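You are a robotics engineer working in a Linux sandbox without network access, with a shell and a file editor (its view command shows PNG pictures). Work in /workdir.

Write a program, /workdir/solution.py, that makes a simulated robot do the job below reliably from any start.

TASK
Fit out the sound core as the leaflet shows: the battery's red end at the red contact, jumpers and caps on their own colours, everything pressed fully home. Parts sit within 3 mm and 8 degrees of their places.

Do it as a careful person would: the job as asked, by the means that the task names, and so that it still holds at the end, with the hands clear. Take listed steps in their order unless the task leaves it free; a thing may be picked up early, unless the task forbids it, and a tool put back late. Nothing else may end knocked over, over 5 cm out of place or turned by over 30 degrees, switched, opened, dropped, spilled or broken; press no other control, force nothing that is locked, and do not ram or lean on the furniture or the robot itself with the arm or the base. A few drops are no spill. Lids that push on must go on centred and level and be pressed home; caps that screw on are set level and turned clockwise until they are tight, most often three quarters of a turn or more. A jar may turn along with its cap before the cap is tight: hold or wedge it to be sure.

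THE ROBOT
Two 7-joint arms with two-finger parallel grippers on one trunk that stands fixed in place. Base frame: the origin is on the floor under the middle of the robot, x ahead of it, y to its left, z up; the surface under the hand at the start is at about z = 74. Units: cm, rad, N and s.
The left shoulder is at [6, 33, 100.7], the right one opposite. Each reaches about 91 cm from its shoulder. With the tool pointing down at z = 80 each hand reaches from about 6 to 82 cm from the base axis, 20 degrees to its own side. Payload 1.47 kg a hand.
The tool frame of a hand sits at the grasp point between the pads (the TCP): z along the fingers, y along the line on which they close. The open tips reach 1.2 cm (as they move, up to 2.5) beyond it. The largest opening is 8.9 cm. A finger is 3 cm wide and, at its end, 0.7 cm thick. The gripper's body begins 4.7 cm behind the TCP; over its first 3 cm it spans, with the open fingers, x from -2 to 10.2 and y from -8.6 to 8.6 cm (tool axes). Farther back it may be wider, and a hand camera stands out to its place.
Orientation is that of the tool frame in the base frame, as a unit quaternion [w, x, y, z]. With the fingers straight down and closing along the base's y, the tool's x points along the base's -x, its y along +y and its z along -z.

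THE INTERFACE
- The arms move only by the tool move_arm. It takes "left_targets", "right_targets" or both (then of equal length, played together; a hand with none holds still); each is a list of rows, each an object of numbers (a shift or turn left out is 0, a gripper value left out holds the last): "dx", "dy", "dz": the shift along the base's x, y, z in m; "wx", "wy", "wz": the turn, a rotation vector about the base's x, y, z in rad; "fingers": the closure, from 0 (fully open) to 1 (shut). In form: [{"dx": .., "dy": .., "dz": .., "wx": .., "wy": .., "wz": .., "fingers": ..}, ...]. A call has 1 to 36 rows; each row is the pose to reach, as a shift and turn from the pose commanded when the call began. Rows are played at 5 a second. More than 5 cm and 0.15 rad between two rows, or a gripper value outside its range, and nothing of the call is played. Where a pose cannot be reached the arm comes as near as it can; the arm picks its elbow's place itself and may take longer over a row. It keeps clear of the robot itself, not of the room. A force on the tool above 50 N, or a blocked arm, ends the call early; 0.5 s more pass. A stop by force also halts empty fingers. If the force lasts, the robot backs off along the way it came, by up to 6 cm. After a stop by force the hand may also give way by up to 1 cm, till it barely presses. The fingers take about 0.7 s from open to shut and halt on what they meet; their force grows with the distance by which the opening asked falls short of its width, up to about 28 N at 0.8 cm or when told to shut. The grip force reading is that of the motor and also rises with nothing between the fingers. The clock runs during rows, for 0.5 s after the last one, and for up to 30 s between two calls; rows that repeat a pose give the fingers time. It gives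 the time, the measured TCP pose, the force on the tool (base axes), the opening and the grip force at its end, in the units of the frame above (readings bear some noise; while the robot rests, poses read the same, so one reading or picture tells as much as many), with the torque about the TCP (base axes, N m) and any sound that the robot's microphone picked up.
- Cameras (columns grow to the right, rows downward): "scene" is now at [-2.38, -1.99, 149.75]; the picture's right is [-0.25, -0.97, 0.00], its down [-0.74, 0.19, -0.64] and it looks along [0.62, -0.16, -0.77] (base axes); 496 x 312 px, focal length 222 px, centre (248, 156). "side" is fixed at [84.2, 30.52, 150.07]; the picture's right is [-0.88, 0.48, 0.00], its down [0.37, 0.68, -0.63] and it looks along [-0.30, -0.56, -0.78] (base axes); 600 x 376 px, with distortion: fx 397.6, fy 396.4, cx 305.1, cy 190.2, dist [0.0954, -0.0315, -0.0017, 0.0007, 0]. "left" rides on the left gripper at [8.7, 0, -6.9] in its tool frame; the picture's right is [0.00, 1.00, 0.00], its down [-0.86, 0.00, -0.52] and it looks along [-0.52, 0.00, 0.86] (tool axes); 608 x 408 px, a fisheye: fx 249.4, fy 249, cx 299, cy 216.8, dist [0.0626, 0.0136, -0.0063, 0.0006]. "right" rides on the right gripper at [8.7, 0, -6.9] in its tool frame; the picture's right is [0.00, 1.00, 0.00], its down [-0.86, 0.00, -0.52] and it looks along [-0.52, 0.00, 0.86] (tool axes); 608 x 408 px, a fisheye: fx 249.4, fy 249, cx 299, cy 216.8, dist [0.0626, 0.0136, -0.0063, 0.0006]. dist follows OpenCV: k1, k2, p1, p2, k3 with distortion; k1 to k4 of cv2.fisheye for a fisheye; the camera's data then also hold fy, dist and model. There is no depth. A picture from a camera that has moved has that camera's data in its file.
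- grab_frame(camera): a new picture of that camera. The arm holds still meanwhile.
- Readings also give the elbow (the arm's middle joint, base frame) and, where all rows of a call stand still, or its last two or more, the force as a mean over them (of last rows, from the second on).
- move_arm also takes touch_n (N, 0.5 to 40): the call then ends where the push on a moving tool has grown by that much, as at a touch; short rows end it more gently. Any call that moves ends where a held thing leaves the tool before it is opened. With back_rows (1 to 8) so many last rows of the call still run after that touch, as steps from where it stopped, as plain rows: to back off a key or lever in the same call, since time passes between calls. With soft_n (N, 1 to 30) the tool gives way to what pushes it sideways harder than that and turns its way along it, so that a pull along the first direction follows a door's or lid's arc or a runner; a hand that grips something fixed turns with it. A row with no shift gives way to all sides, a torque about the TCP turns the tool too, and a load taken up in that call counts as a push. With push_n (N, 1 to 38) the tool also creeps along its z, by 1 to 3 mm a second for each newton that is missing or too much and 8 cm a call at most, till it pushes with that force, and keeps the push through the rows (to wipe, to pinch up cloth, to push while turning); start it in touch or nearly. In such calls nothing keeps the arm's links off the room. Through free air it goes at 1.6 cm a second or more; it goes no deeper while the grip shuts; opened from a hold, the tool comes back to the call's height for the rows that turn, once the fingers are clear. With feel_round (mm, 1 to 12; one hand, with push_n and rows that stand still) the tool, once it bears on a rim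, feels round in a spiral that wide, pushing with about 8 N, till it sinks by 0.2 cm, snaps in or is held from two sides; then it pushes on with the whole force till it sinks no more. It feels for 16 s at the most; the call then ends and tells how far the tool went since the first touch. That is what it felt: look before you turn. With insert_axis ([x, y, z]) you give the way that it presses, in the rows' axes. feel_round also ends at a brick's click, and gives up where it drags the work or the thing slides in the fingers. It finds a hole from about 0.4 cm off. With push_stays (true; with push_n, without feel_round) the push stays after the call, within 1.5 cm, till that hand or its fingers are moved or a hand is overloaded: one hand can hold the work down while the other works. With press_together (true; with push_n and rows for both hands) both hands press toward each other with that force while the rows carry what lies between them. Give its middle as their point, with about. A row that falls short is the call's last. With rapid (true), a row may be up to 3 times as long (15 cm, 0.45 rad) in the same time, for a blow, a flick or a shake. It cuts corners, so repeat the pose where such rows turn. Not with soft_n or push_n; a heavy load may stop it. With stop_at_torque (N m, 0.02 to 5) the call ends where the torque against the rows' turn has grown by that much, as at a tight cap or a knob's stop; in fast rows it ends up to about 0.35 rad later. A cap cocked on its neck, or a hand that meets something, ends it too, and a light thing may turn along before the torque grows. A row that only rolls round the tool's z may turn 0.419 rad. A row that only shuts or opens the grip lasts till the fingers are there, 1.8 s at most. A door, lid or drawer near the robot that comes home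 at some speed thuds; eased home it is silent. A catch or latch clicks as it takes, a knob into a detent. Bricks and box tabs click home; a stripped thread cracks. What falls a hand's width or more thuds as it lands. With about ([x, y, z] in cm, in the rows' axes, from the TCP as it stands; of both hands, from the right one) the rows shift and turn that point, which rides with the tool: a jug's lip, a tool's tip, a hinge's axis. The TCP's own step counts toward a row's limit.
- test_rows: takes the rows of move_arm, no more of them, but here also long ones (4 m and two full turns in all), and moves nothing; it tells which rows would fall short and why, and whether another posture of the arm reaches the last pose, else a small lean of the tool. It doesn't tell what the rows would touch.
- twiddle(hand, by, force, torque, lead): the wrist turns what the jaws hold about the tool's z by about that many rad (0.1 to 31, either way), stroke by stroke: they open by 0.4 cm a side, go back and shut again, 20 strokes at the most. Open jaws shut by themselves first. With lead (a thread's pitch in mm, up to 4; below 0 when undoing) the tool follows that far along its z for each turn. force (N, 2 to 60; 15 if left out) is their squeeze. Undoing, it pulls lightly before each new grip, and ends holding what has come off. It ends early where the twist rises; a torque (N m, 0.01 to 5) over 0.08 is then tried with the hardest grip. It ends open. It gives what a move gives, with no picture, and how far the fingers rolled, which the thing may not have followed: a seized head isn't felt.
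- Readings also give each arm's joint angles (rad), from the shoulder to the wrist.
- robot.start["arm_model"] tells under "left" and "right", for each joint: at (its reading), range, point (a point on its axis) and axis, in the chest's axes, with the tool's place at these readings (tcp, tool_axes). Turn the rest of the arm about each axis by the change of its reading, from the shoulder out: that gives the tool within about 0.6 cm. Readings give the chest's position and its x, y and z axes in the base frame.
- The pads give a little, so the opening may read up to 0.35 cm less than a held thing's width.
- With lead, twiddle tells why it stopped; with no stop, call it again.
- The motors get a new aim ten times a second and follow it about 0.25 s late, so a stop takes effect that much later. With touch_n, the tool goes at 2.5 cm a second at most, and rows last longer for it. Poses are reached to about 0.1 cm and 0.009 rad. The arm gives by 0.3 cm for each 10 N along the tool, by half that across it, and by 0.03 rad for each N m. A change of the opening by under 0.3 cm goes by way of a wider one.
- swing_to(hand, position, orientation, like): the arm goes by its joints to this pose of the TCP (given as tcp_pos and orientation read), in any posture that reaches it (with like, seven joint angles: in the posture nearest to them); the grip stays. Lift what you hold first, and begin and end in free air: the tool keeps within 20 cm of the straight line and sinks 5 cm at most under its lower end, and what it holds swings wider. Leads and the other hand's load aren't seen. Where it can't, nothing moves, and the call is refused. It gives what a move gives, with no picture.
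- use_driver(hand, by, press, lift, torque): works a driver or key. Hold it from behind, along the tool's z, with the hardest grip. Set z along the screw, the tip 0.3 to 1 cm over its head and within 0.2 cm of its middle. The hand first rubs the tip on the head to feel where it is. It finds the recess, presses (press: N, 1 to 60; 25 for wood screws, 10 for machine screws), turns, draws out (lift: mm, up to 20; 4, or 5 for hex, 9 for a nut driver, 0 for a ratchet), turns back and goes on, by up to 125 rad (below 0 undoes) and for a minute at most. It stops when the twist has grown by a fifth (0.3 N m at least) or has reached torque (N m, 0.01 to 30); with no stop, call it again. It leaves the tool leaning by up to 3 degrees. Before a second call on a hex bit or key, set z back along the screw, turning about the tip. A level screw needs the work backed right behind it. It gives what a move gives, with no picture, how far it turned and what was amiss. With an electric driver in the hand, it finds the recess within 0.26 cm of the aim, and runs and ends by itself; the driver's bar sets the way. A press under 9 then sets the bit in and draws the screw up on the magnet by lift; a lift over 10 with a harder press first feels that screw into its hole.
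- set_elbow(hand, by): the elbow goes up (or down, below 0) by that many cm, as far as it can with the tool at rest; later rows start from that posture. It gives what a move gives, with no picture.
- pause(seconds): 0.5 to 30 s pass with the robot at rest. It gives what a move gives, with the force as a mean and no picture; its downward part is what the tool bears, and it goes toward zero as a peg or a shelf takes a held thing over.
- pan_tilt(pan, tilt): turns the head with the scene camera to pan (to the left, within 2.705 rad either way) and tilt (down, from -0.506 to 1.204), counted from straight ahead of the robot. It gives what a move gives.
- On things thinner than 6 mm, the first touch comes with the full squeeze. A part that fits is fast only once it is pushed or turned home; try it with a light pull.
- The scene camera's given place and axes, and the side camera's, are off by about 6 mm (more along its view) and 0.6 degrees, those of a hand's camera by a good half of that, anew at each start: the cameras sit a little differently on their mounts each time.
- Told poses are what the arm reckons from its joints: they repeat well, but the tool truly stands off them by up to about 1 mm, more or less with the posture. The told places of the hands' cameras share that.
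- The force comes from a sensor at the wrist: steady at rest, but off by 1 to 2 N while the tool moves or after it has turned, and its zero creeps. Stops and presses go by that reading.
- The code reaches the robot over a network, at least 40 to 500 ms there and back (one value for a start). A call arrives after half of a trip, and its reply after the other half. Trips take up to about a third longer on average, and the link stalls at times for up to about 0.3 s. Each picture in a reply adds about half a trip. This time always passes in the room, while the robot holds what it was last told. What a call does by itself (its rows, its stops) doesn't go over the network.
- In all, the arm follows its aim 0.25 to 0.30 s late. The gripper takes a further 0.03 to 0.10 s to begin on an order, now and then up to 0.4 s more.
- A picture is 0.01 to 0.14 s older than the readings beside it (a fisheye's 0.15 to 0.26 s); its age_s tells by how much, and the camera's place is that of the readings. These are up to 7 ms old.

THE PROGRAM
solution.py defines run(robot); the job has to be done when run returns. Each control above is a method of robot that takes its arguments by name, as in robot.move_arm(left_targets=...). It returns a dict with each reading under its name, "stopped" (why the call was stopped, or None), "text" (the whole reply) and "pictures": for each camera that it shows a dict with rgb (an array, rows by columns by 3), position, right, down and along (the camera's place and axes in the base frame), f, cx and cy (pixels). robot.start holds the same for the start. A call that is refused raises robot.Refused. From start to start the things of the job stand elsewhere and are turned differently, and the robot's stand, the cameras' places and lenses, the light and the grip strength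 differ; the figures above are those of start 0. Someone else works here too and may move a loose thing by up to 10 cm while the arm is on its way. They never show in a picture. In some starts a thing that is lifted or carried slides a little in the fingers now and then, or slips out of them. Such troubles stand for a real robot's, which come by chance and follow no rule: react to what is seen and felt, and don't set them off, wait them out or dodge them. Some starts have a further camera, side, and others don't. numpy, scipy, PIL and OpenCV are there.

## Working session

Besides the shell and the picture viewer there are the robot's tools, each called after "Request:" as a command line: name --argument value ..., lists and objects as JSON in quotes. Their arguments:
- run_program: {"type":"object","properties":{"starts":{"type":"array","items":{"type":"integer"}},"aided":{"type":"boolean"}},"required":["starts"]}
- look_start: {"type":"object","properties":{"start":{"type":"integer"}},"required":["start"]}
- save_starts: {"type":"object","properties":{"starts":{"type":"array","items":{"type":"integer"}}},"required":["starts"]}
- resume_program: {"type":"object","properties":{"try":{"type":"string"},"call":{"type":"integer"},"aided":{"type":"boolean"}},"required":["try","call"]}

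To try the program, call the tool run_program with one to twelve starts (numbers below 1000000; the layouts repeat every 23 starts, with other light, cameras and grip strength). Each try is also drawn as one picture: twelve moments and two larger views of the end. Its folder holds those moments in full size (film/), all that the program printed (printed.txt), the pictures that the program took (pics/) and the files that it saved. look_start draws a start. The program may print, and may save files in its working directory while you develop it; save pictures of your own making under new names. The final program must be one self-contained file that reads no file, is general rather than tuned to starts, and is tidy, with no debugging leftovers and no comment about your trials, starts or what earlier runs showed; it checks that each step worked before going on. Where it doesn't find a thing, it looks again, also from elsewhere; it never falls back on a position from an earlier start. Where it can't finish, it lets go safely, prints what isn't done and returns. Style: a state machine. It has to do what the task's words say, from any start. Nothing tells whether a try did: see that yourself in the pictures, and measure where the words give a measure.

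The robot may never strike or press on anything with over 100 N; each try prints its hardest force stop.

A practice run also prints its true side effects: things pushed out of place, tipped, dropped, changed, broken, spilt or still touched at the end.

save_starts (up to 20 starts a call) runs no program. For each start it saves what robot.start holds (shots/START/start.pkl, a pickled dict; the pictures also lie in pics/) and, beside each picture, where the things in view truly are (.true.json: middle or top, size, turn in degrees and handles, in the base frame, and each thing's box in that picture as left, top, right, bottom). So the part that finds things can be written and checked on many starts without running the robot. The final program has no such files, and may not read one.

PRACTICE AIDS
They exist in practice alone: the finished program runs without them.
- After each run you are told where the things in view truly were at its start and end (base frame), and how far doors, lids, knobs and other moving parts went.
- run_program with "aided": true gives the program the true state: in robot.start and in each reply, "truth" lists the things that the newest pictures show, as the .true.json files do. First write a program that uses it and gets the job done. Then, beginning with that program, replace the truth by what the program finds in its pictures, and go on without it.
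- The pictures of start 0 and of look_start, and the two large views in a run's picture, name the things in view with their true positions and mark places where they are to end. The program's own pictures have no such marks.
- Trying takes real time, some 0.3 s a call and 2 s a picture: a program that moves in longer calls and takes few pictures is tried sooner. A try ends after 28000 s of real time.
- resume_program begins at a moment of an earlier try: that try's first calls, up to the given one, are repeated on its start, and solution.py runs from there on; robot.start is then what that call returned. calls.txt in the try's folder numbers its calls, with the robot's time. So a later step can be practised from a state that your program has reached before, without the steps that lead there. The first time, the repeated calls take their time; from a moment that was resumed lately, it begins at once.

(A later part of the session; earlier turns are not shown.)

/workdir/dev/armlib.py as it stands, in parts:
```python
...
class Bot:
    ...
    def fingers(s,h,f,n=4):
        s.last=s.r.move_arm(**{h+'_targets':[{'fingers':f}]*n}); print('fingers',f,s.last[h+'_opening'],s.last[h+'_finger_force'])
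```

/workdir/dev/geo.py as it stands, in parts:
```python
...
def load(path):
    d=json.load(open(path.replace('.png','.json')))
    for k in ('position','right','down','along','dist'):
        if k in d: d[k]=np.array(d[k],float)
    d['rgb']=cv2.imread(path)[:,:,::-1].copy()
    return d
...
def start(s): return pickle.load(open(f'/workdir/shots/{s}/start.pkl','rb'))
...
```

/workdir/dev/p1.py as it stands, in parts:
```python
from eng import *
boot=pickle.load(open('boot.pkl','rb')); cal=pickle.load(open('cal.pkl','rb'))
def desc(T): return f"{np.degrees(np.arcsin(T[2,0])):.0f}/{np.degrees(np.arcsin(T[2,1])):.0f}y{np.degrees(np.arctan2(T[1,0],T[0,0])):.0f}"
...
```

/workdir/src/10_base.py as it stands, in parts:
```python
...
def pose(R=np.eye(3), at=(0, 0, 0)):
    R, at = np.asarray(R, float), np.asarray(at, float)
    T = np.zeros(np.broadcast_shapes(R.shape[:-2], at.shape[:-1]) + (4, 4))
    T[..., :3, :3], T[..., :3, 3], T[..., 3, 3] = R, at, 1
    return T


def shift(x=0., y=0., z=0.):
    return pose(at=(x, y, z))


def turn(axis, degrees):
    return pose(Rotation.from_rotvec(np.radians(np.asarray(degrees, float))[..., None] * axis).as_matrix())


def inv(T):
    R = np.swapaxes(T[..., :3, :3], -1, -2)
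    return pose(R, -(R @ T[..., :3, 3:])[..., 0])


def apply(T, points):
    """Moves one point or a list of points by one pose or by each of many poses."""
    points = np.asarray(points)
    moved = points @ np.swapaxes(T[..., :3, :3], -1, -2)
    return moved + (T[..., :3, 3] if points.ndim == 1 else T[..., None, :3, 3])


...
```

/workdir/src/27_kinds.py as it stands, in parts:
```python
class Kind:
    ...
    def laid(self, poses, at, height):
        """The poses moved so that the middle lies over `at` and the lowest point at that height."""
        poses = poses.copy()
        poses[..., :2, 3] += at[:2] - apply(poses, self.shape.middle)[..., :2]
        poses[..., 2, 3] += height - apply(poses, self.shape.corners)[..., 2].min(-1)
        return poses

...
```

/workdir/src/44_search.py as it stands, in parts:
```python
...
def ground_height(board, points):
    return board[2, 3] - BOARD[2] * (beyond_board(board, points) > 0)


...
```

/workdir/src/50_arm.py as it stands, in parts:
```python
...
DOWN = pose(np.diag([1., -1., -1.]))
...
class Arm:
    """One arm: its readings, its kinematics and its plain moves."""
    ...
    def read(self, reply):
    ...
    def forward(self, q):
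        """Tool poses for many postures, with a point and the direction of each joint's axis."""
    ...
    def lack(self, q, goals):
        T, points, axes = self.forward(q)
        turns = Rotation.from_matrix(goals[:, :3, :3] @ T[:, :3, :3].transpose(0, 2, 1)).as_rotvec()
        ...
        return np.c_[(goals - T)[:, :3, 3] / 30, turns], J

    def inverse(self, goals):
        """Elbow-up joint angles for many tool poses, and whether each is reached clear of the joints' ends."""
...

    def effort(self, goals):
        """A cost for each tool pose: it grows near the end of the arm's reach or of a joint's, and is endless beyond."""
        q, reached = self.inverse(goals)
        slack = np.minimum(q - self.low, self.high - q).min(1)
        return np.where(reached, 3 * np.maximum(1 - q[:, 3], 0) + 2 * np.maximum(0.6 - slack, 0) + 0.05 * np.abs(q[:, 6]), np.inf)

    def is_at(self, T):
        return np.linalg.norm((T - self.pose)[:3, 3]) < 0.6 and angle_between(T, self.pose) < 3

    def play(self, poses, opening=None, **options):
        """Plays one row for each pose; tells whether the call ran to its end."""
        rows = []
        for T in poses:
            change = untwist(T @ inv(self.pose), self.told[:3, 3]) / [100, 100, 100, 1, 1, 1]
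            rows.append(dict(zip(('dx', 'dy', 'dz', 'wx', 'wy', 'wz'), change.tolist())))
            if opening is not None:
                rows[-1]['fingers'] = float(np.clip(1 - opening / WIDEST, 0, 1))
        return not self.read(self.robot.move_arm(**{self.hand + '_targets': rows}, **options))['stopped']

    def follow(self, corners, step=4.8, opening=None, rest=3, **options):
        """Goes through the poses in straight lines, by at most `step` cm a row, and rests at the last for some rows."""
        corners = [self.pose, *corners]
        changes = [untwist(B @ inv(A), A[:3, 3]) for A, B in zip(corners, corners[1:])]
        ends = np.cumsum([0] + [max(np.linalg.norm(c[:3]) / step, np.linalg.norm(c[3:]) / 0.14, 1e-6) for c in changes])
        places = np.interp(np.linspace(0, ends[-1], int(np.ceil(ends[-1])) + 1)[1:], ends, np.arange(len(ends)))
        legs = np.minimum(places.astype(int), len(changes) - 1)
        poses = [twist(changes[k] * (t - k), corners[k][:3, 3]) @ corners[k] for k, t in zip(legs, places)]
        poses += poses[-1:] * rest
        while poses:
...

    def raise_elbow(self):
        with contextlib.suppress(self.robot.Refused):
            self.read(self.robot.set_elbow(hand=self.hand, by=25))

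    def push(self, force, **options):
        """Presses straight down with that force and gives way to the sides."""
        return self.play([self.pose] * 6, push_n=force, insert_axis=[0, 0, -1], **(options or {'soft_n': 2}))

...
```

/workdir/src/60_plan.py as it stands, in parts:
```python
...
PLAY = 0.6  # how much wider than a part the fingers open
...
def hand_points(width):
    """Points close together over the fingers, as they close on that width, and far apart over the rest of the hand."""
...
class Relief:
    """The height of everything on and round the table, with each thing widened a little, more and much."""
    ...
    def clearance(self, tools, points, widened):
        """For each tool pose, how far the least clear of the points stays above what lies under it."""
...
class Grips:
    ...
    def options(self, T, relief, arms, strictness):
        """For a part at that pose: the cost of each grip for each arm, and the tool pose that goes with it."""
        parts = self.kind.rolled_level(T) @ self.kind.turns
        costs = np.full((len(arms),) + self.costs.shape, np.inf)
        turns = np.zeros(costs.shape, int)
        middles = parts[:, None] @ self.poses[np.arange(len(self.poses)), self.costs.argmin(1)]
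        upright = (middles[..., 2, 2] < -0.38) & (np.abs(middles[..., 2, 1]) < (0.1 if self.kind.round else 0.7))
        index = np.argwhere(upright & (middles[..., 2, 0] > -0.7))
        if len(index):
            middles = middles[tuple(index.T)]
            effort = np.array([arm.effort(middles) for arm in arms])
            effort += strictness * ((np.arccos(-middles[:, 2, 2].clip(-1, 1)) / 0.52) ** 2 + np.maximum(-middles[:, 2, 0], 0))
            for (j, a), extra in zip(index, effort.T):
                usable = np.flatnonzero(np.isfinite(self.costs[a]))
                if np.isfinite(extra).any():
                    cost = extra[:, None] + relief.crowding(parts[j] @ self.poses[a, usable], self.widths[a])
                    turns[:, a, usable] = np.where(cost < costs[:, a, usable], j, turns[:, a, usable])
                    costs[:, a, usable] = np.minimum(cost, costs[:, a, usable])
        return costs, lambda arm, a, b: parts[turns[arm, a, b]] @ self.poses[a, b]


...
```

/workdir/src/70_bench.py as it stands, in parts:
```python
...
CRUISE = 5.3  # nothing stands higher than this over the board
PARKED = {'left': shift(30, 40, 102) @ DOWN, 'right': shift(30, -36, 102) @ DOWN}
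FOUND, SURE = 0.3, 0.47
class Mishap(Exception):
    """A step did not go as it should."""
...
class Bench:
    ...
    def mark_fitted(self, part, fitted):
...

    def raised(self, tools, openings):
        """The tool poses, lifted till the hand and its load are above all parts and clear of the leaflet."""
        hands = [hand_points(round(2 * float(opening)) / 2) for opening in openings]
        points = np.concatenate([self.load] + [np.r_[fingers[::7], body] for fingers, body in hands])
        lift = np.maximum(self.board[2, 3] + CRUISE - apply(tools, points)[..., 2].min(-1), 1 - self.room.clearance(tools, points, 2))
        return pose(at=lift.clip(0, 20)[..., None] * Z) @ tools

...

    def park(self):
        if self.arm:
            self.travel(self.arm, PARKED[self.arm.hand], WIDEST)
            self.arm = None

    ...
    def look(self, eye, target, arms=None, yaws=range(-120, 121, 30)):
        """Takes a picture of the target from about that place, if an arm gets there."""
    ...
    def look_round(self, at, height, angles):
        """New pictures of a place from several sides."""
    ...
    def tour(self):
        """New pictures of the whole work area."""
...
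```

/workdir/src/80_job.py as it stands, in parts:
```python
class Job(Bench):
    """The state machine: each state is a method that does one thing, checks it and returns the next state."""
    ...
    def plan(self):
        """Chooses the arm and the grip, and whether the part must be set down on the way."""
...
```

```bash
cd /workdir && python - <<'E'
import re
p='src/50_arm.py'; s=open(p).read()
a=s.index("    def effort(self, goals):"); b=s.index("    def is_at(self, T):")
s=s[:a]+'''    def effort(self, goals):
        """A cost for each tool pose: it grows as the arm stretches, folds or nears a joint's end, and is endless beyond."""
        q, reached = self.inverse(goals)
        slack = np.minimum(q - self.low, self.high - q).min(1)
        strain = np.maximum([1 - q[:, 3], q[:, 3] - 2.3, 0.7 - q[:, 5], 0.6 - slack], 0).sum(0)
        return np.where(reached & (q[:, 5] > 0.3), 3 * strain + 0.05 * np.abs(q[:, 6]), np.inf)

    def way(self, start, goal):
        """Poses from one to the other as evenly turning joints would give them, but at an even climb."""
        first, last = self.inverse(np.array([start, goal]))[0]
        way = self.forward(np.linspace(first, last, 13))[0]
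        way[:, 2, 3] = np.linspace(start[2, 3], goal[2, 3], len(way))
        way[0], way[-1] = start, goal
        return way

    def ease(self, q, way):
        """Through how many of the poses rows, which always change the joints least, keep the arm in a good posture."""
        for count, T in enumerate(way):
            for _ in range(6):
                (error,), (J,) = self.lack(q[None], T[None])
                step = np.linalg.lstsq(J, error, rcond=None)[0]
                q = q + step / max(1, np.abs(step).max() / 0.1)
            slack = np.minimum(q - self.low, self.high - q).min()
            if abs(q[2]) > 0.9 or q[3] < 0.45 or q[5] < 0.25 or slack < 0.15 or np.abs(error).max() > 0.03:
                return count
        return len(way)

'''+s[b:]
s=s.replace('''        return not self.read(self.robot.move_arm(**{self.hand + '_targets': rows}, **options))['stopped']
''','''        return not self.read(self.robot.move_arm(**{self.hand + '_targets': rows}, **options))['stopped'] and self.is_at(poses[-1])
''')
a=s.index("    def raise_elbow(self):"); b=s.index("    def push(")
s=s[:a]+s[b:]
open(p,'w').write(s)

p='src/60_plan.py'; s=open(p).read()
s=s.replace("effort = np.array([arm.effort(middles) for arm in arms])","effort = np.array([np.maximum(arm.effort(middles), arm.effort(shift(z=6.5) @ middles)) for arm in arms])")
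open(p,'w').write(s)

p='src/70_bench.py'; s=open(p).read()
a=s.index("    def raised(self, tools, openings):"); b=s.index("    def park(self):")
s=s[:a]+'''    def raised(self, tools, openings, margin=0):
        """The tool poses, lifted till the hand and its load are above all parts and clear of the leaflet."""
        hands = [hand_points(round(2 * float(opening)) / 2) for opening in openings]
        points = np.concatenate([self.load] + [np.r_[fingers[::7], body] for fingers, body in hands])
        lift = np.maximum(self.board[2, 3] + CRUISE - apply(tools, points)[..., 2].min(-1), 1 - self.room.clearance(tools, points, 2))
        return pose(at=(lift + margin).clip(0, 20)[..., None] * Z) @ tools

    def travel(self, arm, goal, opening=None):
        """Takes a hand up, across and to the goal or as near above it as is safe; the other hand gets out of the way."""
        if self.arm not in (None, arm):
            self.park()
        self.arm, openings = arm, [arm.opening, opening or arm.opening]
        way = self.raised(arm.way(*self.raised(np.array([arm.pose, goal]), openings)), openings)
        went = way[0, 2, 3] < arm.pose[2, 3] + 0.3 or arm.follow(way[:1], 1.5, rest=0)
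        easy = arm.ease(arm.joints, way)
        if went and easy < len(way):
            postures = arm.inverse(way)[0]
            onward = next((k for k in range(easy, len(way)) if k + arm.ease(postures[k], way[k:]) == len(way)), len(way) - 1)
            went, way = self.swing_over(way[:max(easy - 1, 1)], way[onward], openings), way[onward:]
        if not (went and arm.follow(way, opening=opening)):
            raise Mishap(f'the {arm.hand} hand did not get to its goal')

    def swing_over(self, lead, goal, openings):
        """Goes along the lead and then by the joints, high above everything, over a stretch that rows would take badly."""
        arm, ends = self.arm, self.raised(np.array([lead[-1], goal]), openings, 5)
        arc = arm.forward(np.linspace(*arm.inverse(ends)[0], 13))[0]
        ends = shift(z=(self.raised(arc, openings, 2) - arc)[:, 2, 3].max()) @ ends
        return arm.follow([*lead, ends[0]], rest=0) and arm.swing(ends[1])

'''+s[b:]
s=s.replace("PARKED = {'left': shift(30, 40, 102) @ DOWN, 'right': shift(30, -36, 102) @ DOWN}","PARKED = {'left': shift(36, 40, 102) @ DOWN, 'right': shift(36, -37, 102) @ DOWN}")
open(p,'w').write(s)
E
cat > dev/k2.py <<'E'
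# dry run of travel with a kinematic arm
from eng import *
class Fake:
    Refused=ValueError
    def __init__(s,start): s.start=start; s.sw=0; s.mv=0; s.t=0
def patch(j):
    r=j.robot
    def play(a,poses,opening=None,**o):
        r.mv+=1; r.t+=.2*len(poses)+.8
        for T in poses:
            for _ in range(4):
                (e,),(J,)=a.lack(a.joints[None],T[None]); a.joints=a.joints+J.T@np.linalg.solve(J@J.T+1e-4*np.eye(6),e)
            q=a.joints
            if abs(q[2])>1.1 or q[3]<.4 or q[5]<.2 or abs(q[6])>3 or abs(e).max()>.01: print('  BAD',r.tag,a.hand,q,T[:3,3]); break
        a.pose=a.told=poses[-1]
        if opening is not None: a.opening=opening
        return True
    def swing(a,T):
        q,ok=a.inverse(T[None]); r.sw+=1; r.t+=6; r.tags.append(r.tag)
        if not ok[0]: print('  swing unreachable',r.tag,q,T[:3,3])
        a.joints=q[0]; a.pose=a.told=T; return True
    Arm.play=play; Arm.swing=swing; Arm.picture=lambda a:None
boot=pickle.load(open('boot.pkl','rb')); cal=pickle.load(open('cal.pkl','rb'))
for s in eval(sys.argv[1]):
    r=Fake(geo.start(s)); r.tags=[]; r.tag='park'; j=Job(r); patch(j); S=j.board=j.spine=cal[s][0]; j.room=Relief(S,[]); t0=time.time()
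    for a in j.arms: a.swing(PARKED[a.hand])
    r.tag='tour'; j.tour(); n=len(j.views); r.tag='cal'
    for arm, side in zip(j.arms[::-1], (-1, 1)):
        at = apply(j.board, [np.clip(apply(inv(j.board), [60, 10 * side, 0])[0], -8, 8), 0, 1])
        for yaw in (-110, -35, 35, 110): j.look(at + 13.5 * Z + 7 * turn(Z, yaw)[:3, 0], at, [arm], [yaw - 15, yaw, yaw + 15])
    n=(n,len(j.views)); B=[[t['kind'],T] for t,T,a,i in boot[s]]
    for p in j.parts: b=[b for b in B if b[0]==p.kind.name][0]; B=[x for x in B if x is not b]; p.pose=b[1]
    out=[]
    for p in j.parts:
        j.part=p; k=p.kind
        for it in range(4):
            r.tag='insp '+k.name
            if it: j.look_round(p.middle,13.5,(105,255))
            j.plan(); m=j.move
            if m is None: out.append(k.name+' NONE'); break
            r.tag='pick '+k.name; j.travel(m.arm,m.take,m.width+PLAY); m.arm.follow([m.take],.5); j.load=apply(inv(m.take)@p.pose,k.shape.corners)
            r.tag='carry '+k.name; j.travel(m.arm,m.put); m.arm.follow([m.put],.5); j.load=np.empty((0,3))
            T=m.put@inv(m.take)@p.pose
            if m.seats: break
            out.append(k.name); p.pose=k.laid(T,apply(T,k.shape.middle),ground_height(S,apply(T,k.shape.middle)))
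        j.mark_fitted(p,True)
    print(s,n,f'{time.time()-t0:.0f}s moves',r.mv,'swings',dict(collections.Counter(r.tags)),'regrips',out,flush=True)
E
cd dev; export OMP_NUM_THREADS=1 OPENBLAS_NUM_THREADS=1; (python k2.py "SURVEYED[:7]" > o1.txt 2>&1 &  python k2.py "SURVEYED[7:]" > o2.txt 2>&1; wait); cat o1.txt o2.txt | cut -c1-330
```

```text
  BAD tour left [-0.229  0.084 -0.     0.587  0.     2.471 -0.229] [ 36.    40.   137.18]
  BAD tour left [-0.229  0.391 -0.001 -0.018  0.     2.768 -0.229] [ 36.     40.    141.347]
  swing unreachable tour [[ 0.072  0.337  0.     0.55  -0.077  2.413  0.051]] [ 45.558  31.85  133.44 ]
  BAD tour left [-0.009  0.486  0.445  0.46  -0.318  2.176  0.24 ] [ 55.691  26.883 127.725]
  swing unreachable tour [[-0.227  0.911  0.     0.55  -0.014  2.957 -0.243]] [ 36.    40.   162.18]
  BAD tour left [-0.848  2.731 -0.13   0.562 -0.09  -0.406 -0.601] [ 36.     40.    158.013]
  BAD cal left [ 13.033 -23.928   4.153  45.067   5.738 -21.643   2.422] [ 36.     40.    141.347]
  swing unreachable cal [[ 0.186  1.909  0.     0.55  -2.832  2.766  2.932]] [ 57.193  27.414 135.124]
  BAD cal left [ -8.935  10.631   3.316 -21.059  -0.675  -2.894  -7.745] [ 57.193  27.414 130.455]
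  BAD cal left [ 11.652 -10.336  -7.494 -29.612   7.66    4.994  11.501] [59.262 -4.085 86.739]
  BAD pick speaker left [ 0.331  0.46  -0.709  0.475  0.439  2.253  0.461] [ 52.944  28.747 129.416]
  swing unreachable pick speaker [[-0.227  0.911  0.     0.55  -0.014  2.957 -0.243]] [ 36.    40.   162.18]
  BAD pick speaker left [-0.848  2.731 -0.13   0.562 -0.09  -0.406 -0.601] [ 36.     40.    158.013]
  BAD pick battery left [ 13.058 -31.041   1.909  43.892   2.361 -28.566  -1.469] [ 36.     40.    138.521]
  BAD pick battery left [  8.347 -27.414  -4.007  46.138   3.026 -36.841  -0.016] [ 36.     40.    142.687]
  swing unreachable pick battery [[ 0.252  1.909  0.     0.55  -2.501  2.369 -1.511]] [ 60.466  34.689 126.28 ]
  BAD pick battery left [ -7.215 -30.449   5.71  -21.015 -42.72   -7.086 -44.245] [ 60.466  34.689 121.87 ]
  BAD pick battery left [ 22.119 -48.695   2.368 -48.874 -79.574 -23.533 -47.19 ] [61.009 12.744 82.753]
  BAD carry battery left [  21.277  -32.475   18.084  -18.926 -120.452  -27.012  -21.727] [61.009 12.744 79.609]
  BAD carry battery left [  28.405  -38.875   18.57    -5.426 -121.181  -34.702  -28.286] [61.009 12.744 86.129]
  BAD pick clip left [-0.022  0.556  0.505  0.379 -0.331  2.238 -0.444] [ 55.565  27.308 125.659]
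  swing unreachable pick clip [[-0.227  0.918  0.     0.55  -0.016  2.957 -0.245]] [ 36.     40.    163.465]
  BAD pick clip left [-0.591  1.384 -0.191  0.657 -0.193  1.082 -0.425] [ 36.     40.    159.298]
  BAD pick orange cap left [ 0.573 -5.98  -0.92  12.645 -0.19  -3.672 -0.587] [ 36.     40.    142.643]
  swing unreachable pick orange cap [[ 0.841  1.762  0.     0.55   0.043  2.957 -0.011]] [ 52.582 -19.628 112.364]
  BAD pick orange cap left [ -3.559   6.704   0.591 -12.217  -1.201   8.081  -3.429] [ 52.582 -19.628 108.049]
  BAD pick orange cap left [ 49.433  39.224   6.285 -64.325 -54.312  19.878 -18.545] [ 42.726 -32.7    82.635]
  BAD carry orange cap left [ 46.039  44.737   6.774 -65.115 -55.762  26.386 -18.601] [ 42.726 -32.7    78.45 ]
  BAD carry orange cap left [ 50.269  52.822   1.883 -65.043 -50.275  21.28  -27.491] [ 42.726 -32.7    86.043]
  BAD pick blue cap left [ 0.186  0.383 -0.246  0.592  0.185  2.108 -0.412] [ 55.697  27.217 129.05 ]
  swing unreachable pick blue cap [[-0.227  0.918  0.     0.55  -0.016  2.957 -0.245]] [ 36.     40.    163.531]
  BAD pick blue cap left [-0.569  1.297 -0.194  0.666 -0.197  1.161 -0.412] [ 36.     40.    159.365]
0 (12, 20) 36s moves 147 swings {'park': 2, 'tour': 2, 'cal': 3, 'pick speaker': 1, 'pick battery': 1, 'carry battery': 1, 'pick clip': 1, 'pick orange cap': 1, 'carry orange cap': 1, 'pick blue cap': 2} regrips ['clip']
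  BAD tour left [-0.229  0.112  0.     0.524  0.     2.505 -0.229] [ 36.     40.    138.224]
  swing unreachable tour [[-0.003  0.802  0.     0.55  -0.258  2.957 -0.244]] [ 42.275  35.538 135.602]
  BAD tour left [-0.061  0.649 -0.07  -0.243  0.025  2.717 -0.066] [ 42.275  35.538 130.878]
  BAD tour left [ 3.746  0.511 -0.445 -1.637 -3.025  4.647  0.7  ] [39.68  -3.285 88.295]
  BAD tour left [ 0.484  0.243 -0.589  0.667  0.012  2.214  0.017] [ 48.572  34.311 133.57 ]
  swing unreachable tour [[-0.031  1.398  0.     0.55  -2.556  2.905 -2.685]] [ 40.32   38.723 159.064]
  BAD tour left [ 20.017  -2.2    -9.542 -28.235 -10.994 -14.765   6.875] [ 40.32   38.723 154.848]
  BAD cal left [ 20.74   -6.235 -10.869 -25.137  -3.771 -16.069  12.37 ] [ 36.     40.    138.224]
  swing unreachable cal [[ 0.055  1.333  0.     0.55  -1.866  2.957 -2.241]] [ 45.463  37.297 145.157]
  BAD cal left [ -1.155  17.803 -10.865 -13.965 -10.084  14.511  -4.426] [ 45.463  37.297 140.465]
  BAD cal left [ -6.793  16.559  -7.713 -20.815 -12.516  16.319   0.479] [59.137  0.548 86.818]
  BAD pick clip left [-0.101  0.369  0.016  0.412  0.24   2.325 -0.443] [ 48.547  31.255 132.333]
  swing unreachable pick clip [[-0.252  1.909  0.     0.55   2.904  2.568  2.571]] [ 40.587  37.512 157.695]
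  BAD pick clip left [-2.413 -7.603 -0.242 17.534  3.637 17.475 12.866] [ 40.587  37.512 153.169]
  BAD pick clip left [-12.734 -12.069  -3.518  26.711  -3.343  24.986  16.108] [ 36.     40.    138.354]
  swing unreachable pick clip [[-0.063  1.388  0.     0.55  -0.002  2.957  0.398]] [ 62.79   36.584 128.556]
  BAD pick clip left [-0.058  1.107  0.004 -0.455 -0.013  2.49   0.396] [ 62.79   36.584 123.97 ]
  BAD pick clip left [ 0.112  1.651  0.045 -0.269 -0.046  1.759  1.026] [74.214 25.941 82.461]
  BAD carry clip left [ 0.113  1.736  0.046 -0.296 -0.046  1.701  1.026] [74.214 25.941 78.167]
  BAD carry clip left [ 0.111  1.574  0.045 -0.225 -0.046  1.793  1.027] [74.214 25.941 85.772]
  BAD pick clip left [-0.118  0.351  0.367  0.395 -0.27   2.424 -0.456] [ 45.42   33.979 132.421]
  swing unreachable pick clip [[-0.044  1.495  0.     0.55  -2.751  2.824 -3.076]] [ 39.458  38.52  159.044]
  BAD pick clip left [ -1.781  13.061  -6.638 -19.777  -7.089  -3.68    4.772] [ 39.458  38.52  154.695]
  BAD pick sound card left [ -7.158   0.423 -12.678 -22.01  -16.914  -3.089 -10.752] [ 36.     40.    138.224]
  swing unreachable pick sound card [[ 0.038  1.909  0.     0.55  -2.848  2.684 -2.806]] [ 46.862  36.675 144.933]
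  BAD pick sound card left [ 1.524 14.786 -5.356 -8.909 -8.218  2.392 -2.428] [ 46.862  36.675 140.188]
  BAD pick sound card left [ 4.569 22.522 -9.57  -6.355 -7.282  3.768  4.6  ] [ 47.365 -15.493  82.855]
  BAD carry sound card left [-11.485  34.231 -19.436 -33.021 -18.71  -10.636 -16.566] [ 47.365 -15.493  79.262]
  BAD carry sound card left [-11.829  33.345 -19.318 -32.353 -18.731 -10.701 -18.156] [ 47.365 -15.493  86.865]
  BAD pick switch block left [-0.07   0.385  0.212  0.407 -0.118  2.355 -0.349] [ 49.188  33.533 132.224]
  swing unreachable pick switch block [[-0.159  0.968  0.     0.55   0.016  2.957 -0.271]] [ 40.579  38.471 159.182]
  BAD pick switch block left [-0.121  0.253  0.038  0.537  0.078  2.347 -0.257] [ 40.579  38.471 154.921]
  BAD pick white jumper left [-0.158 -0.245 -0.042  1.184 -0.026  2.202 -0.229] [ 36.    40.   138.29]
  swing unreachable pick white jumper [[-0.019  1.13   0.     0.55  -0.465  2.957 -0.876]] [ 50.904  36.598 141.005]
  BAD pick white jumper left [-1.938 -0.086  2.323  1.362  0.52   2.369  0.842] [ 50.904  36.598 136.483]
  BAD pick white jumper left [-3.146 -1.631  2.414 -0.889  0.757  2.293 -0.864] [68.027  8.389 82.529]
  BAD carry white jumper left [-2.96  -1.721  2.404 -0.46   0.713  1.755 -0.828] [68.027  8.389 80.04 ]
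  BAD carry white jumper left [-2.935 -1.59   2.423 -0.401  0.723  1.842 -0.844] [68.027  8.389 86.515]
  BAD pick orange cap left [ 0.272 -0.173 -0.207  1.447 -0.051  1.843 -0.513] [ 49.909  32.03  132.307]
  swing unreachable pick orange cap [[-0.26   1.536  0.     0.55   2.753  2.822  2.465]] [ 40.921  37.99  157.359]
  BAD pick orange cap left [  31.9     58.648  -14.039 -142.692   31.534  -58.799   -5.181] [ 40.921  37.99  152.984]
1 (12, 20) 48s moves 178 swings {'park': 2, 'tour': 3, 'cal': 3, 'pick clip': 4, 'carry clip': 1, 'pick sound card': 1, 'carry sound card': 1, 'pick switch block': 1, 'carry red jumper': 1, 'pick white jumper': 1, 'carry white jumper': 1, 'pick orange cap': 1} regrips ['clip', 'clip', 'red jumper']
2 (12, 20) 20s moves 123 swings {'park': 2, 'tour': 1, 'cal': 1, 'carry crystal': 1} regrips []
  BAD carry clip left [ 0.408  1.076 -0.154  0.53  -0.036  2.382  0.516] [53.804 18.113 95.098]
  swing unreachable carry clip [[0.2   1.909 0.    0.55  2.904 2.603 3.123]] [ 64.053  17.011 108.967]
  BAD carry clip left [ -1.595   7.361 -11.023  -6.817   0.102  -2.668   9.803] [ 64.053  17.011 104.801]
  BAD carry clip left [-2.834 -8.939 -8.895 33.782  8.154  5.228 35.615] [64.053 17.011 83.497]
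  BAD pick sound card left [  0.114 -20.355  -2.86    5.922  10.86   -8.692  46.548] [64.053 17.011 80.619]
  BAD pick sound card left [ -4.028 -20.642  -6.266  -4.377  12.969  -8.269  48.917] [64.053 17.011 88.078]
  swing unreachable pick sound card [[0.172 1.909 0.    0.55  2.844 2.749 3.073]] [ 56.205  20.367 108.528]
  BAD pick sound card left [ 13.376  14.078   5.914 -22.109  21.658  -8.882  30.455] [ 56.205  20.367 103.794]
  BAD pick sound card left [ 28.674 -10.463  -0.273  19.534  53.087  30.725   5.775] [74.896 38.83  82.635]
  BAD carry sound card left [ 74.848 -10.825 -79.961  94.415 152.113  -1.984  15.576] [74.896 38.83  79.399]
  BAD carry sound card left [ 75.011 -11.169 -80.035  94.937 151.76   -1.729  16.259] [74.896 38.83  86.944]
3 (12, 20) 34s moves 140 swings {'park': 2, 'tour': 1, 'cal': 1, 'carry clip': 2, 'pick sound card': 1, 'carry sound card': 1, 'pick white jumper': 1, 'pick cutoff pin': 1} regrips ['light module']
4 (12, 20) 49s moves 158 swings {'park': 2, 'tour': 1, 'cal': 1, 'pick white jumper': 1, 'carry crystal': 1, 'pick cage': 1} regrips ['sound card', 'switch block', 'white jumper']
  BAD tour left [-0.23   0.19  -0.001  0.39   0.     2.561 -0.23 ] [ 36.     40.    137.237]
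  BAD tour left [-0.183  0.049 -0.041  0.583  0.003  2.51  -0.213] [ 36.     40.    141.404]
  swing unreachable tour [[ 0.053  0.422  0.     0.55  -0.077  2.489  0.024]] [ 46.258  32.437 133.459]
  BAD tour left [-0.003  0.602  0.547  0.311 -0.422  2.229  0.268] [ 57.736  27.364 127.769]
  swing unreachable tour [[-0.234  0.912  0.     0.55   0.026  2.957 -0.204]] [ 36.     40.    162.237]
  BAD tour left [ -0.46  -14.15   -0.167   3.123   0.161  13.977   0.209] [ 36.     40.    158.071]
  BAD cal left [  1.919 -13.008  -1.177   3.595  -2.562  17.6     3.695] [ 36.     40.    141.404]
  swing unreachable cal [[ 0.311  1.562  0.     0.55  -0.001  2.957 -0.795]] [ 64.68   14.115 120.896]
  BAD cal left [ -0.326  26.401  -0.014  -4.717  -0.282 -18.346  -1.225] [ 64.68   14.115 116.223]
  BAD cal left [  0.979  26.168  -0.794  -5.217   0.728 -17.504  -1.398] [64.163 -5.256 86.602]
  BAD pick battery left [ 0.421 -0.075 -0.227  1.567 -0.118  1.661 -0.676] [ 56.855  28.943 125.717]
  swing unreachable pick battery [[-0.234  0.919  0.     0.55   0.028  2.957 -0.202]] [ 36.     40.    163.556]
  BAD pick battery left [0.428 1.477 0.333 0.65  0.34  0.955 0.127] [ 36.    40.   159.39]
  BAD pick clip left [ -2.624 -20.788  -1.103   5.634  -8.902  10.683   4.137] [ 36.     40.    142.717]
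  swing unreachable pick clip [[ 0.145  1.728  0.     0.55  -0.956  2.957  0.121]] [ 67.559  30.169 116.858]
  BAD pick clip left [ -2.093   9.796  -5.365 -19.935  -4.888  -7.589  -2.735] [ 67.559  30.169 112.283]
  BAD pick clip left [ 13.478  -1.875   5.649 -67.597   9.45    9.472  -0.028] [73.509 23.355 82.46 ]
  BAD carry clip left [  8.962  -2.107   9.191 -68.348   9.146  12.492  -4.622] [73.509 23.355 79.262]
  BAD carry clip left [ 46.812 -13.487  12.407 -50.758  26.246   8.091  -2.46 ] [73.509 23.355 86.936]
  BAD pick clip left [-0.251  0.494  0.636  0.638 -0.27   2.062 -0.356] [ 57.841  27.87  125.703]
  swing unreachable pick clip [[-0.234  0.919  0.     0.55   0.028  2.957 -0.202]] [ 36.     40.    163.523]
  BAD pick clip left [0.449 1.53  0.329 0.644 0.335 0.908 0.14 ] [ 36.     40.    159.356]
  BAD pick red jumper left [  3.827 -20.714  -2.088  40.177   2.727 -15.027  -8.921] [ 36.   40.  142.7]
  swing unreachable pick red jumper [[ 0.068  1.556  0.     0.55  -0.022  2.957  1.22 ]] [ 65.297  29.051 116.902]
  BAD pick red jumper left [ 0.368  2.801 -0.243 -0.782  0.133  1.426  2.005] [ 65.297  29.051 112.382]
  BAD pick red jumper left [ 0.113  1.777 -0.157 -0.526  0.164  1.911  1.764] [69.999 22.325 82.541]
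  BAD carry red jumper left [ 0.109  1.857 -0.162 -0.537  0.16   1.839  1.762] [69.999 22.325 78.257]
  BAD carry red jumper left [ 0.115  1.694 -0.156 -0.478  0.164  1.945  1.759] [69.999 22.325 85.973]
  BAD pick white jumper left [-0.199  0.503  0.611  0.415 -0.128  2.18   0.664] [ 54.707  27.349 128.792]
  swing unreachable pick white jumper [[-0.234  0.919  0.     0.55   0.028  2.957 -0.202]] [ 36.     40.    163.589]
  BAD pick white jumper left [0.409 1.429 0.336 0.655 0.344 0.999 0.115] [ 36.     40.    159.423]
5 (12, 20) 26s moves 148 swings {'park': 2, 'tour': 2, 'cal': 3, 'pick battery': 1, 'carry battery': 1, 'pick clip': 2, 'carry clip': 1, 'pick red jumper': 1, 'carry red jumper': 1, 'pick white jumper': 1} regrips ['red jumper']
  BAD tour left [-0.229  0.128  0.     0.506 -0.     2.507 -0.229] [ 36.     40.    137.163]
  BAD tour left [-0.234 -1.059  0.001  2.655  0.004  1.542 -0.229] [ 36.     40.    141.329]
  swing unreachable tour [[ 0.072  0.345  0.     0.55  -0.078  2.42   0.05 ]] [ 45.561  31.832 133.434]
  BAD tour left [ 0.017  0.513  0.438  0.405 -0.336  2.202  0.234] [ 55.673  26.863 127.735]
  swing unreachable tour [[-0.227  0.911  0.     0.55  -0.018  2.957 -0.247]] [ 36.     40.    162.163]
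  BAD tour left [-1.539 13.242 -0.233 -1.065 -0.03  -9.231 -0.796] [ 36.     40.    157.996]
  BAD cal left [ 1.032 13.228  3.913  1.204 -2.448 -8.786  1.576] [ 36.     40.    141.329]
  swing unreachable cal [[ 0.182  1.909  0.     0.55  -2.849  2.755  2.914]] [ 56.99   27.457 135.129]
  BAD cal left [  0.047   9.181   2.756 -13.626   0.956   2.867   4.556] [ 56.99   27.457 130.462]
  BAD cal left [  4.862   5.545   8.611 -16.192  -1.955   4.508  -3.966] [59.326 -4.046 86.755]
  BAD pick speaker left [ 0.259  0.505 -0.69   0.377  0.492  2.299  0.475] [ 52.977  28.744 129.427]
  swing unreachable pick speaker [[-0.227  0.911  0.     0.55  -0.018  2.957 -0.247]] [ 36.     40.    162.163]
  BAD pick speaker left [-1.539 13.242 -0.233 -1.065 -0.03  -9.231 -0.796] [ 36.     40.    157.996]
  BAD pick clip left [-1.371 12.941  2.388  0.292 -1.009 -9.843  0.108] [ 36.     40.    138.446]
  BAD pick clip left [  3.177  15.56   -0.05    3.106   4.171 -18.888  14.64 ] [ 36.     40.    142.613]
  swing unreachable pick clip [[ 0.449  1.484  0.     0.55  -0.216  2.957 -1.057]] [ 57.765   9.599 121.366]
  BAD pick clip left [ 0.225  0.575  1.218  0.691 -0.371  2.294 -0.084] [ 57.765   9.599 116.991]
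  BAD pick clip left [ 10.234  -6.219  -3.118   1.06  -20.598   2.426  -0.19 ] [ 52.629 -10.666  82.34 ]
  BAD carry clip left [  6.176   8.744   5.723   4.577 -19.664   5.27   11.533] [ 52.629 -10.666  80.291]
< truncated lines 141-218 >
...599  15.426 107.892]
  BAD pick sound card left [ 6.325  9.315 -5.15  -2.813 -5.679 -4.101 -2.037] [ 76.599  15.426 103.725]
  BAD pick sound card left [-11.007   6.954  -4.016  -2.251   8.329  -1.027  -4.017] [76.599 15.426 82.393]
  BAD carry sound card left [-8.628  2.294 -1.699 -0.305 10.057 -4.726 12.355] [76.599 15.426 78.665]
  BAD carry sound card left [ 17.696  -3.635  -7.256 -46.387  11.877   1.74   32.501] [76.599 15.426 87.705]
  swing unreachable carry sound card [[0.296 1.901 0.    0.55  0.066 2.957 1.084]] [72.065 11.98  99.819]
  BAD carry sound card left [-12.185   2.91   -5.169   4.507  -2.359   1.119   1.882] [72.065 11.98  95.272]
  BAD carry sound card left [ -5.866   6.059   1.302 -11.742   7.674   8.339  -2.657] [60.835 -6.804 83.228]
  BAD pick switch block left [  9.718   4.025 -18.727  -5.131   6.237  10.265  -7.595] [60.835 -6.804 80.275]
  BAD pick switch block left [  9.776  10.31  -18.084 -17.467   6.533  16.484  -7.808] [60.835 -6.804 87.015]
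  swing unreachable pick switch block [[-0.163  0.966  0.     0.55   0.041  2.957  0.014]] [ 40.548  38.496 158.951]
  BAD pick switch block left [-0.056  0.207  0.121  0.63   0.218  2.277  0.053] [ 40.548  38.496 154.695]
  BAD pick red jumper left [-0.337  0.05   0.096  0.64   0.006  2.453 -0.236] [ 36.     40.    138.112]
  swing unreachable pick red jumper [[-0.099  1.196  0.     0.55   0.025  2.957 -0.51 ]] [ 55.17   37.737 136.953]
  BAD pick red jumper left [-0.014 -0.074 -0.102  1.388 -0.009  1.814 -0.591] [ 55.17   37.737 132.49 ]
  BAD pick red jumper left [ 0.119  0.824  0.078  1.259 -0.067  1.019 -1.113] [72.465 21.604 82.487]
  BAD pick white jumper left [ 0.182  0.207 -0.25   0.695 -0.022  2.248 -0.582] [ 46.967  35.046 132.31 ]
  swing unreachable pick white jumper [[-0.049  1.477  0.     0.55  -2.707  2.843 -3.047]] [ 39.876  38.882 158.828]
  BAD pick white jumper left [  1.172  10.338  -2.127 -21.715  -2.719  -2.522   1.223] [ 39.876  38.882 154.469]
11 (12, 20) 45s moves 185 swings {'park': 2, 'tour': 2, 'cal': 3, 'pick speaker': 1, 'pick clip': 3, 'carry clip': 1, 'pick sound card': 1, 'carry sound card': 1, 'pick switch block': 2, 'pick red jumper': 1, 'pick white jumper': 1, 'carry white jumper': 1} regrips ['clip', 'clip', 'white jumper', 'cage']
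  BAD tour left [-0.229  0.178 -0.     0.413  0.     2.55  -0.229] [ 36.     40.    137.246]
  BAD tour left [-0.217  0.498 -0.017 -0.213 -0.003  2.856 -0.239] [ 36.     40.    141.413]
  swing unreachable tour [[ 0.072  0.34   0.     0.55  -0.077  2.415  0.051]] [ 45.544  31.826 133.45 ]
  BAD tour left [-0.004  0.49   0.444  0.45  -0.321  2.181  0.239] [ 55.642  26.87  127.753]
  swing unreachable tour [[-0.223  0.912  0.     0.55  -0.044  2.957 -0.274]] [ 36.     40.    162.246]
  BAD tour left [-0.636 -4.872  0.805  1.68   0.535  6.267 -1.116] [ 36.    40.   158.08]
  BAD cal left [-11.799 -15.467  -0.824 -18.536  -0.547   5.318  -9.014] [ 36.     40.    141.413]
  swing unreachable cal [[ 0.247  1.909  0.     0.55  -2.888  2.692  2.825]] [ 58.781  23.555 130.786]
  BAD cal left [  2.631  15.404 -11.075 -29.09   -1.374   1.881  -8.798] [ 58.781  23.555 126.255]
  BAD cal left [ -5.341  14.043 -17.74  -25.542  -1.352   1.91   -7.436] [59.231 -4.026 86.804]
  swing unreachable pick battery [[-0.223  0.919  0.     0.55  -0.05   2.957 -0.279]] [ 36.     40.    163.563]
  BAD pick battery left [-2.404  4.761 -0.234  0.176 -0.179 -2.09  -1.353] [ 36.     40.    159.397]
  BAD pick clip left [ 26.035  -1.431 -46.434  -8.929 -13.925   9.161  14.725] [ 36.     40.    142.724]
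  swing unreachable pick clip [[ 0.137  1.713  0.     0.55  -1.884  2.957 -2.799]] [ 57.474  32.662 126.133]
  BAD pick clip left [ -9.454 -22.73    3.639  -0.951  18.697   3.766  15.339] [ 57.474  32.662 121.528]
  BAD pick clip left [-18.81  -32.245   0.426 -16.992 -11.597  -2.545  25.274] [61.808 22.389 82.471]
  BAD carry clip left [-13.904 -29.995  -6.222 -20.616 -14.763  -8.377  27.006] [61.808 22.389 79.279]
  BAD carry clip left [-12.95  -29.867  -8.354 -19.699 -14.905  -8.495  26.077] [61.808 22.389 86.919]
  BAD pick sound card left [ 0.061  0.939 -0.12  -0.343  0.177  2.542 -0.53 ] [ 56.416  26.231 125.685]
  swing unreachable pick sound card [[-0.223  0.919  0.     0.55  -0.05   2.957 -0.279]] [ 36.     40.    163.529]
  BAD pick sound card left [-2.459  5.092 -0.215  0.125 -0.149 -2.375 -1.369] [ 36.     40.    159.363]
  BAD pick red jumper left [-8.34   9.258 -1.434  8.022  2.097  1.282 -6.319] [ 36.     40.    142.707]
  swing unreachable pick red jumper [[ 0.386  1.876  0.     0.55  -1.482  2.957 -1.737]] [ 65.99   17.109 116.91 ]
  BAD pick red jumper left [ 8.998  1.867  1.167 -3.641 -4.814  2.833 -7.84 ] [ 65.99   17.109 112.572]
  BAD pick red jumper left [  6.482 -48.039   5.156  78.08  -63.937  22.149 -67.221] [68.666  4.427 82.529]
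  BAD carry red jumper left [ -7.058 -51.169  11.961 101.465 -69.371  29.078 -78.165] [68.666  4.427 79.985]
  BAD carry red jumper left [-23.506 -52.187  11.075 110.814 -67.205  24.862 -78.171] [68.666  4.427 86.493]
  BAD pick white jumper left [ 0.162  1.071  0.006 -0.56  -0.022  2.628  0.14 ] [ 57.398  25.279 125.713]
  swing unreachable pick white jumper [[-0.222  0.92   0.     0.55  -0.05   2.957 -0.28 ]] [ 36.     40.    163.596]
  BAD pick white jumper left [-2.353  4.473 -0.253  0.22  -0.209 -1.843 -1.337] [ 36.     40.    159.429]
  BAD pick cutoff pin left [ -7.286  35.901 -71.546 -49.44    7.16   25.782  46.792] [ 36.     40.    142.763]
  swing unreachable pick cutoff pin [[0.075 1.909 0.    0.55  2.904 2.348 2.049]] [ 64.975  21.981 121.673]
  BAD pick cutoff pin left [  2.613  32.722  -9.614 -22.914 -15.515  12.814   2.786] [ 64.975  21.981 116.997]
  BAD pick cutoff pin left [-37.761  36.007 -39.439  -6.248  24.831   3.032  48.555] [70.192 11.181 82.744]
  BAD carry cutoff pin left [-47.342  18.831 -53.124 -21.377 -11.63   -6.853  35.981] [70.192 11.181 80.341]
  BAD carry cutoff pin left [-45.32   10.451 -48.593 -24.531 -25.313  -6.153  53.658] [70.192 11.181 86.834]
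  BAD pick blue cap left [ 0.238  0.422 -0.42   0.535  0.289  2.145 -0.45 ] [ 55.692  27.233 129.071]
  swing unreachable pick blue cap [[-0.222  0.92   0.     0.55  -0.05   2.957 -0.28 ]] [ 36.     40.    163.596]
  BAD pick blue cap left [-2.353  4.473 -0.253  0.22  -0.209 -1.843 -1.337] [ 36.     40.    159.429]
13 (12, 20) 31s moves 168 swings {'park': 2, 'tour': 2, 'cal': 3, 'pick battery': 1, 'pick clip': 2, 'carry clip': 1, 'pick sound card': 1, 'pick red jumper': 1, 'carry red jumper': 1, 'pick white jumper': 1, 'pick cutoff pin': 1, 'carry cutoff pin': 1, 'pick blue cap': 1, 'carry light module': 1} regrips ['speaker', 'light modu
  BAD tour left [-0.23   0.304 -0.001  0.165  0.001  2.672 -0.23 ] [ 36.     40.    138.752]
  swing unreachable tour [[-0.039  0.298  0.     0.55  -0.055  2.485 -0.055]] [ 42.322  35.572 134.967]
  BAD tour left [-0.843  0.177  0.857  0.778 -0.036  2.129  0.197] [ 48.608  34.322 133.449]
  swing unreachable tour [[-0.031  1.395  0.     0.55  -2.545  2.906 -2.673]] [ 40.336  38.73  158.9  ]
  BAD tour left [ 11.795   1.037   1.493 -22.583  28.812  -9.246  33.824] [ 40.336  38.73  154.683]
  BAD cal left [ 10.551   0.344   5.166 -18.885  27.959  -9.726  31.332] [ 36.     40.    138.752]
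  swing unreachable cal [[ 0.054  1.305  0.     0.55  -1.764  2.957 -2.139]] [ 45.495  37.351 144.396]
  BAD cal left [  5.421  -2.671   0.731  -1.373 -14.291  12.535  -9.284] [ 45.495  37.351 139.733]
  BAD cal left [ -3.029  -7.447  -9.282  -1.298  -8.03   20.083 -19.637] [59.348  0.823 86.784]
  BAD pick speaker left [-0.116  0.597 -0.715  0.003  0.763  2.576  0.266] [ 48.59   33.003 132.567]
  swing unreachable pick speaker [[-0.295  1.367  0.     0.55   2.442  2.923  2.434]] [ 40.473  38.233 157.158]
  BAD pick speaker left [ 58.102 -11.469   9.323  78.041  23.334   7.647  43.684] [ 40.473  38.233 152.85 ]
  BAD pick battery left [ 53.365 -13.254   8.221  79.676  24.907   6.365  42.257] [ 36.     40.    138.185]
  swing unreachable pick battery [[-0.084  1.35   0.     0.55   0.091  2.957 -0.457]] [ 61.129  36.998 128.454]
  BAD pick battery left [-0.153  0.832 -0.304 -0.013  0.309  2.302 -0.58 ] [ 61.129  36.998 123.99 ]
  BAD pick battery left [  8.625   3.082   1.531  -4.842  -5.858  -6.265 -11.11 ] [69.987 27.644 82.417]
  BAD carry battery left [-40.752  -6.814 -48.613 -10.636  18.059 -12.469 -24.863] [69.987 27.644 78.049]
  BAD carry battery left [-41.403   7.744 -43.421 -15.827   6.352 -11.654 -12.834] [69.987 27.644 85.757]
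  BAD pick switch block left [ 0.025  0.537 -0.733  0.167  0.676  2.488  0.225] [ 49.199  32.539 132.291]
  swing unreachable pick switch block [[-0.261  1.58   0.     0.55   2.8    2.787  2.762]] [ 40.697  38.083 157.246]
  BAD pick switch block left [ 15.602  15.371 -18.222 -32.662  24.1   -12.478 -10.849] [ 40.697  38.083 152.907]
  BAD pick red jumper left [ 41.821  13.735  40.89  -21.919  92.651 -23.053 -93.785] [ 36.     40.    138.142]
  swing unreachable pick red jumper [[-0.203  1.725  0.     0.55   2.465  2.914  2.063]] [ 52.611  36.369 141.046]
  BAD pick red jumper left [-33.462  22.881   0.105 -20.391 -12.039 -13.025   9.644] [ 52.611  36.369 136.455]
  BAD pick red jumper left [-18.658  -0.594 -14.527 -22.105  -4.945  -0.9     2.245] [75.424  9.411 82.703]
  BAD carry red jumper left [-23.048   0.483 -15.975 -45.957  -5.679  -1.58   -5.617] [75.424  9.411 78.896]
  BAD carry red jumper left [-21.963   9.333 -15.427 -57.261  -9.665  -8.776   7.158] [75.424  9.411 86.495]
  swing unreachable pick cutoff pin [[ 0.008  1.909  0.     0.55  -2.904  2.461  2.934]] [ 45.347  38.749 155.888]
  BAD pick cutoff pin left [  1.641 -24.065   0.914  49.833   3.131  22.514  11.144] [ 45.347  38.749 151.448]
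14 (12, 20) 42s moves 180 swings {'park': 2, 'tour': 2, 'cal': 3, 'pick speaker': 1, 'pick battery': 1, 'carry battery': 1, 'pick switch block': 1, 'pick red jumper': 1, 'carry red jumper': 1, 'pick cutoff pin': 1} regrips ['battery', 'clip', 'clip', 'white jumper']
16 (12, 20) 44s moves 157 swings {'park': 2, 'tour': 1, 'cal': 1, 'pick red jumper': 1} regrips ['battery', 'lens', 'cage']
  BAD tour left [-0.229  0.073  0.     0.607  0.     2.461 -0.229] [ 36.    40.   137.18]
  BAD tour left [-0.23   0.227  0.001  0.287 -0.     2.627 -0.228] [ 36.     40.    141.347]
  BAD tour left [ 0.057  0.548  0.482  0.527 -0.337  2.052  0.389] [ 59.837  20.644 124.873]
  swing unreachable tour [[-0.225  0.911  0.     0.55  -0.027  2.957 -0.256]] [ 36.    40.   162.18]
  BAD tour left [ -0.082 -11.971   0.411   2.764   0.094  12.287  -0.728] [ 36.     40.    158.014]
  BAD cal left [-13.59  -17.075  -1.007  -6.227  -3.803  18.888  -2.291] [ 36.     40.    141.347]
  swing unreachable cal [[ 0.153  1.323  0.     0.55  -0.013  2.957 -0.554]] [ 58.735  24.975 134.452]
  BAD cal left [ 0.103  0.032  0.097  1.426  0.003  1.884 -0.47 ] [ 58.735  24.975 129.864]
  BAD cal left [ 0.493  0.907  0.354  1.029 -0.294  1.251 -0.846] [ 59.11  -10.228  86.527]
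  BAD pick battery left [ 0.218  0.679 -0.18   0.262  0.142  2.203 -0.625] [ 58.615  22.74  122.423]
  swing unreachable pick battery [[-0.224  0.918  0.     0.55  -0.031  2.957 -0.26 ]] [ 36.     40.    163.503]
  BAD pick battery left [-1.073  1.769 -0.345  0.615 -0.348  0.677 -0.694] [ 36.     40.    159.336]
  BAD pick sound card left [  8.715 -12.652  -3.608  26.765  -3.075  -9.307   1.296] [ 36.    40.   142.67]
  swing unreachable pick sound card [[ 0.502  1.909  0.     0.55  -2.221  2.839 -1.071]] [ 74.848  12.504 108.451]
  BAD pick sound card left [  0.699   7.345  -2.883 -13.009  -6.763  -1.617  -8.482] [ 74.848  12.504 104.285]
  BAD pick sound card left [  3.168   5.45   -2.484 -16.951  -3.135  -6.613  -8.609] [74.848 12.504 82.974]
  BAD carry sound card left [  4.133   6.152  -3.568 -15.923  -3.062  -6.509  -8.583] [74.848 12.504 79.479]
  BAD carry sound card left [  1.572   1.769  -2.405 -25.643  -3.763 -10.841  -9.937] [74.848 12.504 89.172]
  swing unreachable carry sound card [[ 0.414  1.282  0.     0.55  -0.354  1.733  0.992]] [74.848 12.504 93.744]
  BAD carry sound card left [ 0.413  1.218 -0.024  0.394 -0.328  1.553  1.048] [74.848 12.504 89.019]
  BAD carry sound card left [-1.011  1.876  5.932  0.045 -8.026  4.522 -2.356] [ 62.626 -14.777  84.3  ]
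  BAD carry sound card left [  2.211  15.31   -0.53  -14.551 -16.139   6.965  11.227] [ 60.752 -17.305  83.466]
  BAD pick switch block left [ 32.688  58.708 -39.675 -27.554 -55.75  -38.935  97.516] [ 60.752 -17.305  80.576]
  BAD pick switch block left [ 24.904  61.823 -53.771 -23.979 -55.339 -40.872  98.598] [ 60.752 -17.305  87.431]
  swing unreachable pick switch block [[-0.224  0.918  0.     0.55  -0.031  2.957 -0.26 ]] [ 36.     40.    163.503]
  BAD pick switch block left [-1.073  1.769 -0.345  0.615 -0.348  0.677 -0.694] [ 36.     40.    159.336]
  BAD pick red jumper left [  8.708 -12.652  -3.603  26.764  -3.072  -9.307   1.297] [ 36.     40.    142.675]
  swing unreachable pick red jumper [[0.108 1.843 0.    0.55  1.182 2.957 1.101]] [ 70.909  18.046 117.026]
  BAD pick red jumper left [12.665  2.214 15.793 -4.463  1.232  3.928  4.247] [ 70.909  18.046 112.736]
  BAD pick red jumper left [ 10.623  -0.247  14.729 -12.266   1.487   4.629   4.864] [74.834  6.302 82.716]
  BAD carry red jumper left [-21.286  -4.554  15.079 -36.067  32.659   9.592 -11.274] [74.834  6.302 78.336]
  BAD carry red jumper left [-26.     14.88   26.49  -38.065   7.261  -6.327 -29.312] [74.834  6.302 86.02 ]
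  swing unreachable pick white jumper [[-0.224  0.918  0.     0.55  -0.031  2.957 -0.26 ]] [ 36.     40.    163.535]
  BAD pick white jumper left [-1.052  1.708 -0.352  0.623 -0.356  0.732 -0.681] [ 36.     40.    159.369]
  BAD pick cutoff pin left [  8.084 -20.08    1.985  14.727  -5.186 -10.457   4.537] [ 36.     40.    142.702]
  swing unreachable pick cutoff pin [[0.063 1.583 0.    0.55  2.036 2.64  0.394]] [ 51.117  12.62  130.73 ]
  BAD pick cutoff pin left [ 0.769 -0.38  -1.418  2.326  0.479  2.752 -2.399] [ 51.117  12.62  126.292]
  BAD pick cutoff pin left [ 0.345  6.527  1.292  1.22   0.198  6.058 -3.881] [ 46.59  -10.981  82.457]
  BAD carry cutoff pin left [-25.153  19.738  19.916 -17.321  -8.694  11.582   1.029] [ 46.59  -10.981  78.111]
  BAD carry cutoff pin left [-24.76   20.321  19.371 -18.446  -8.91   11.155   1.351] [ 46.59  -10.981  85.703]
  swing unreachable pick cutoff pin [[-0.225  0.911  0.     0.55  -0.027  2.957 -0.256]] [ 36.    40.   162.18]
  BAD pick cutoff pin left [ -0.082 -11.971   0.411   2.764   0.094  12.287  -0.728] [ 36.     40.    158.014]
19 (12, 20) 53s moves 185 swings {'park': 2, 'tour': 2, 'cal': 3, 'pick battery': 1, 'pick clip': 1, 'pick sound card': 1, 'carry sound card': 1, 'pick switch block': 1, 'pick red jumper': 1, 'carry red jumper': 1, 'pick white jumper': 1, 'pick cutoff pin': 3, 'carry cutoff pin': 1, 'insp cutoff pin': 1} regrips ['red jumper', '
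```

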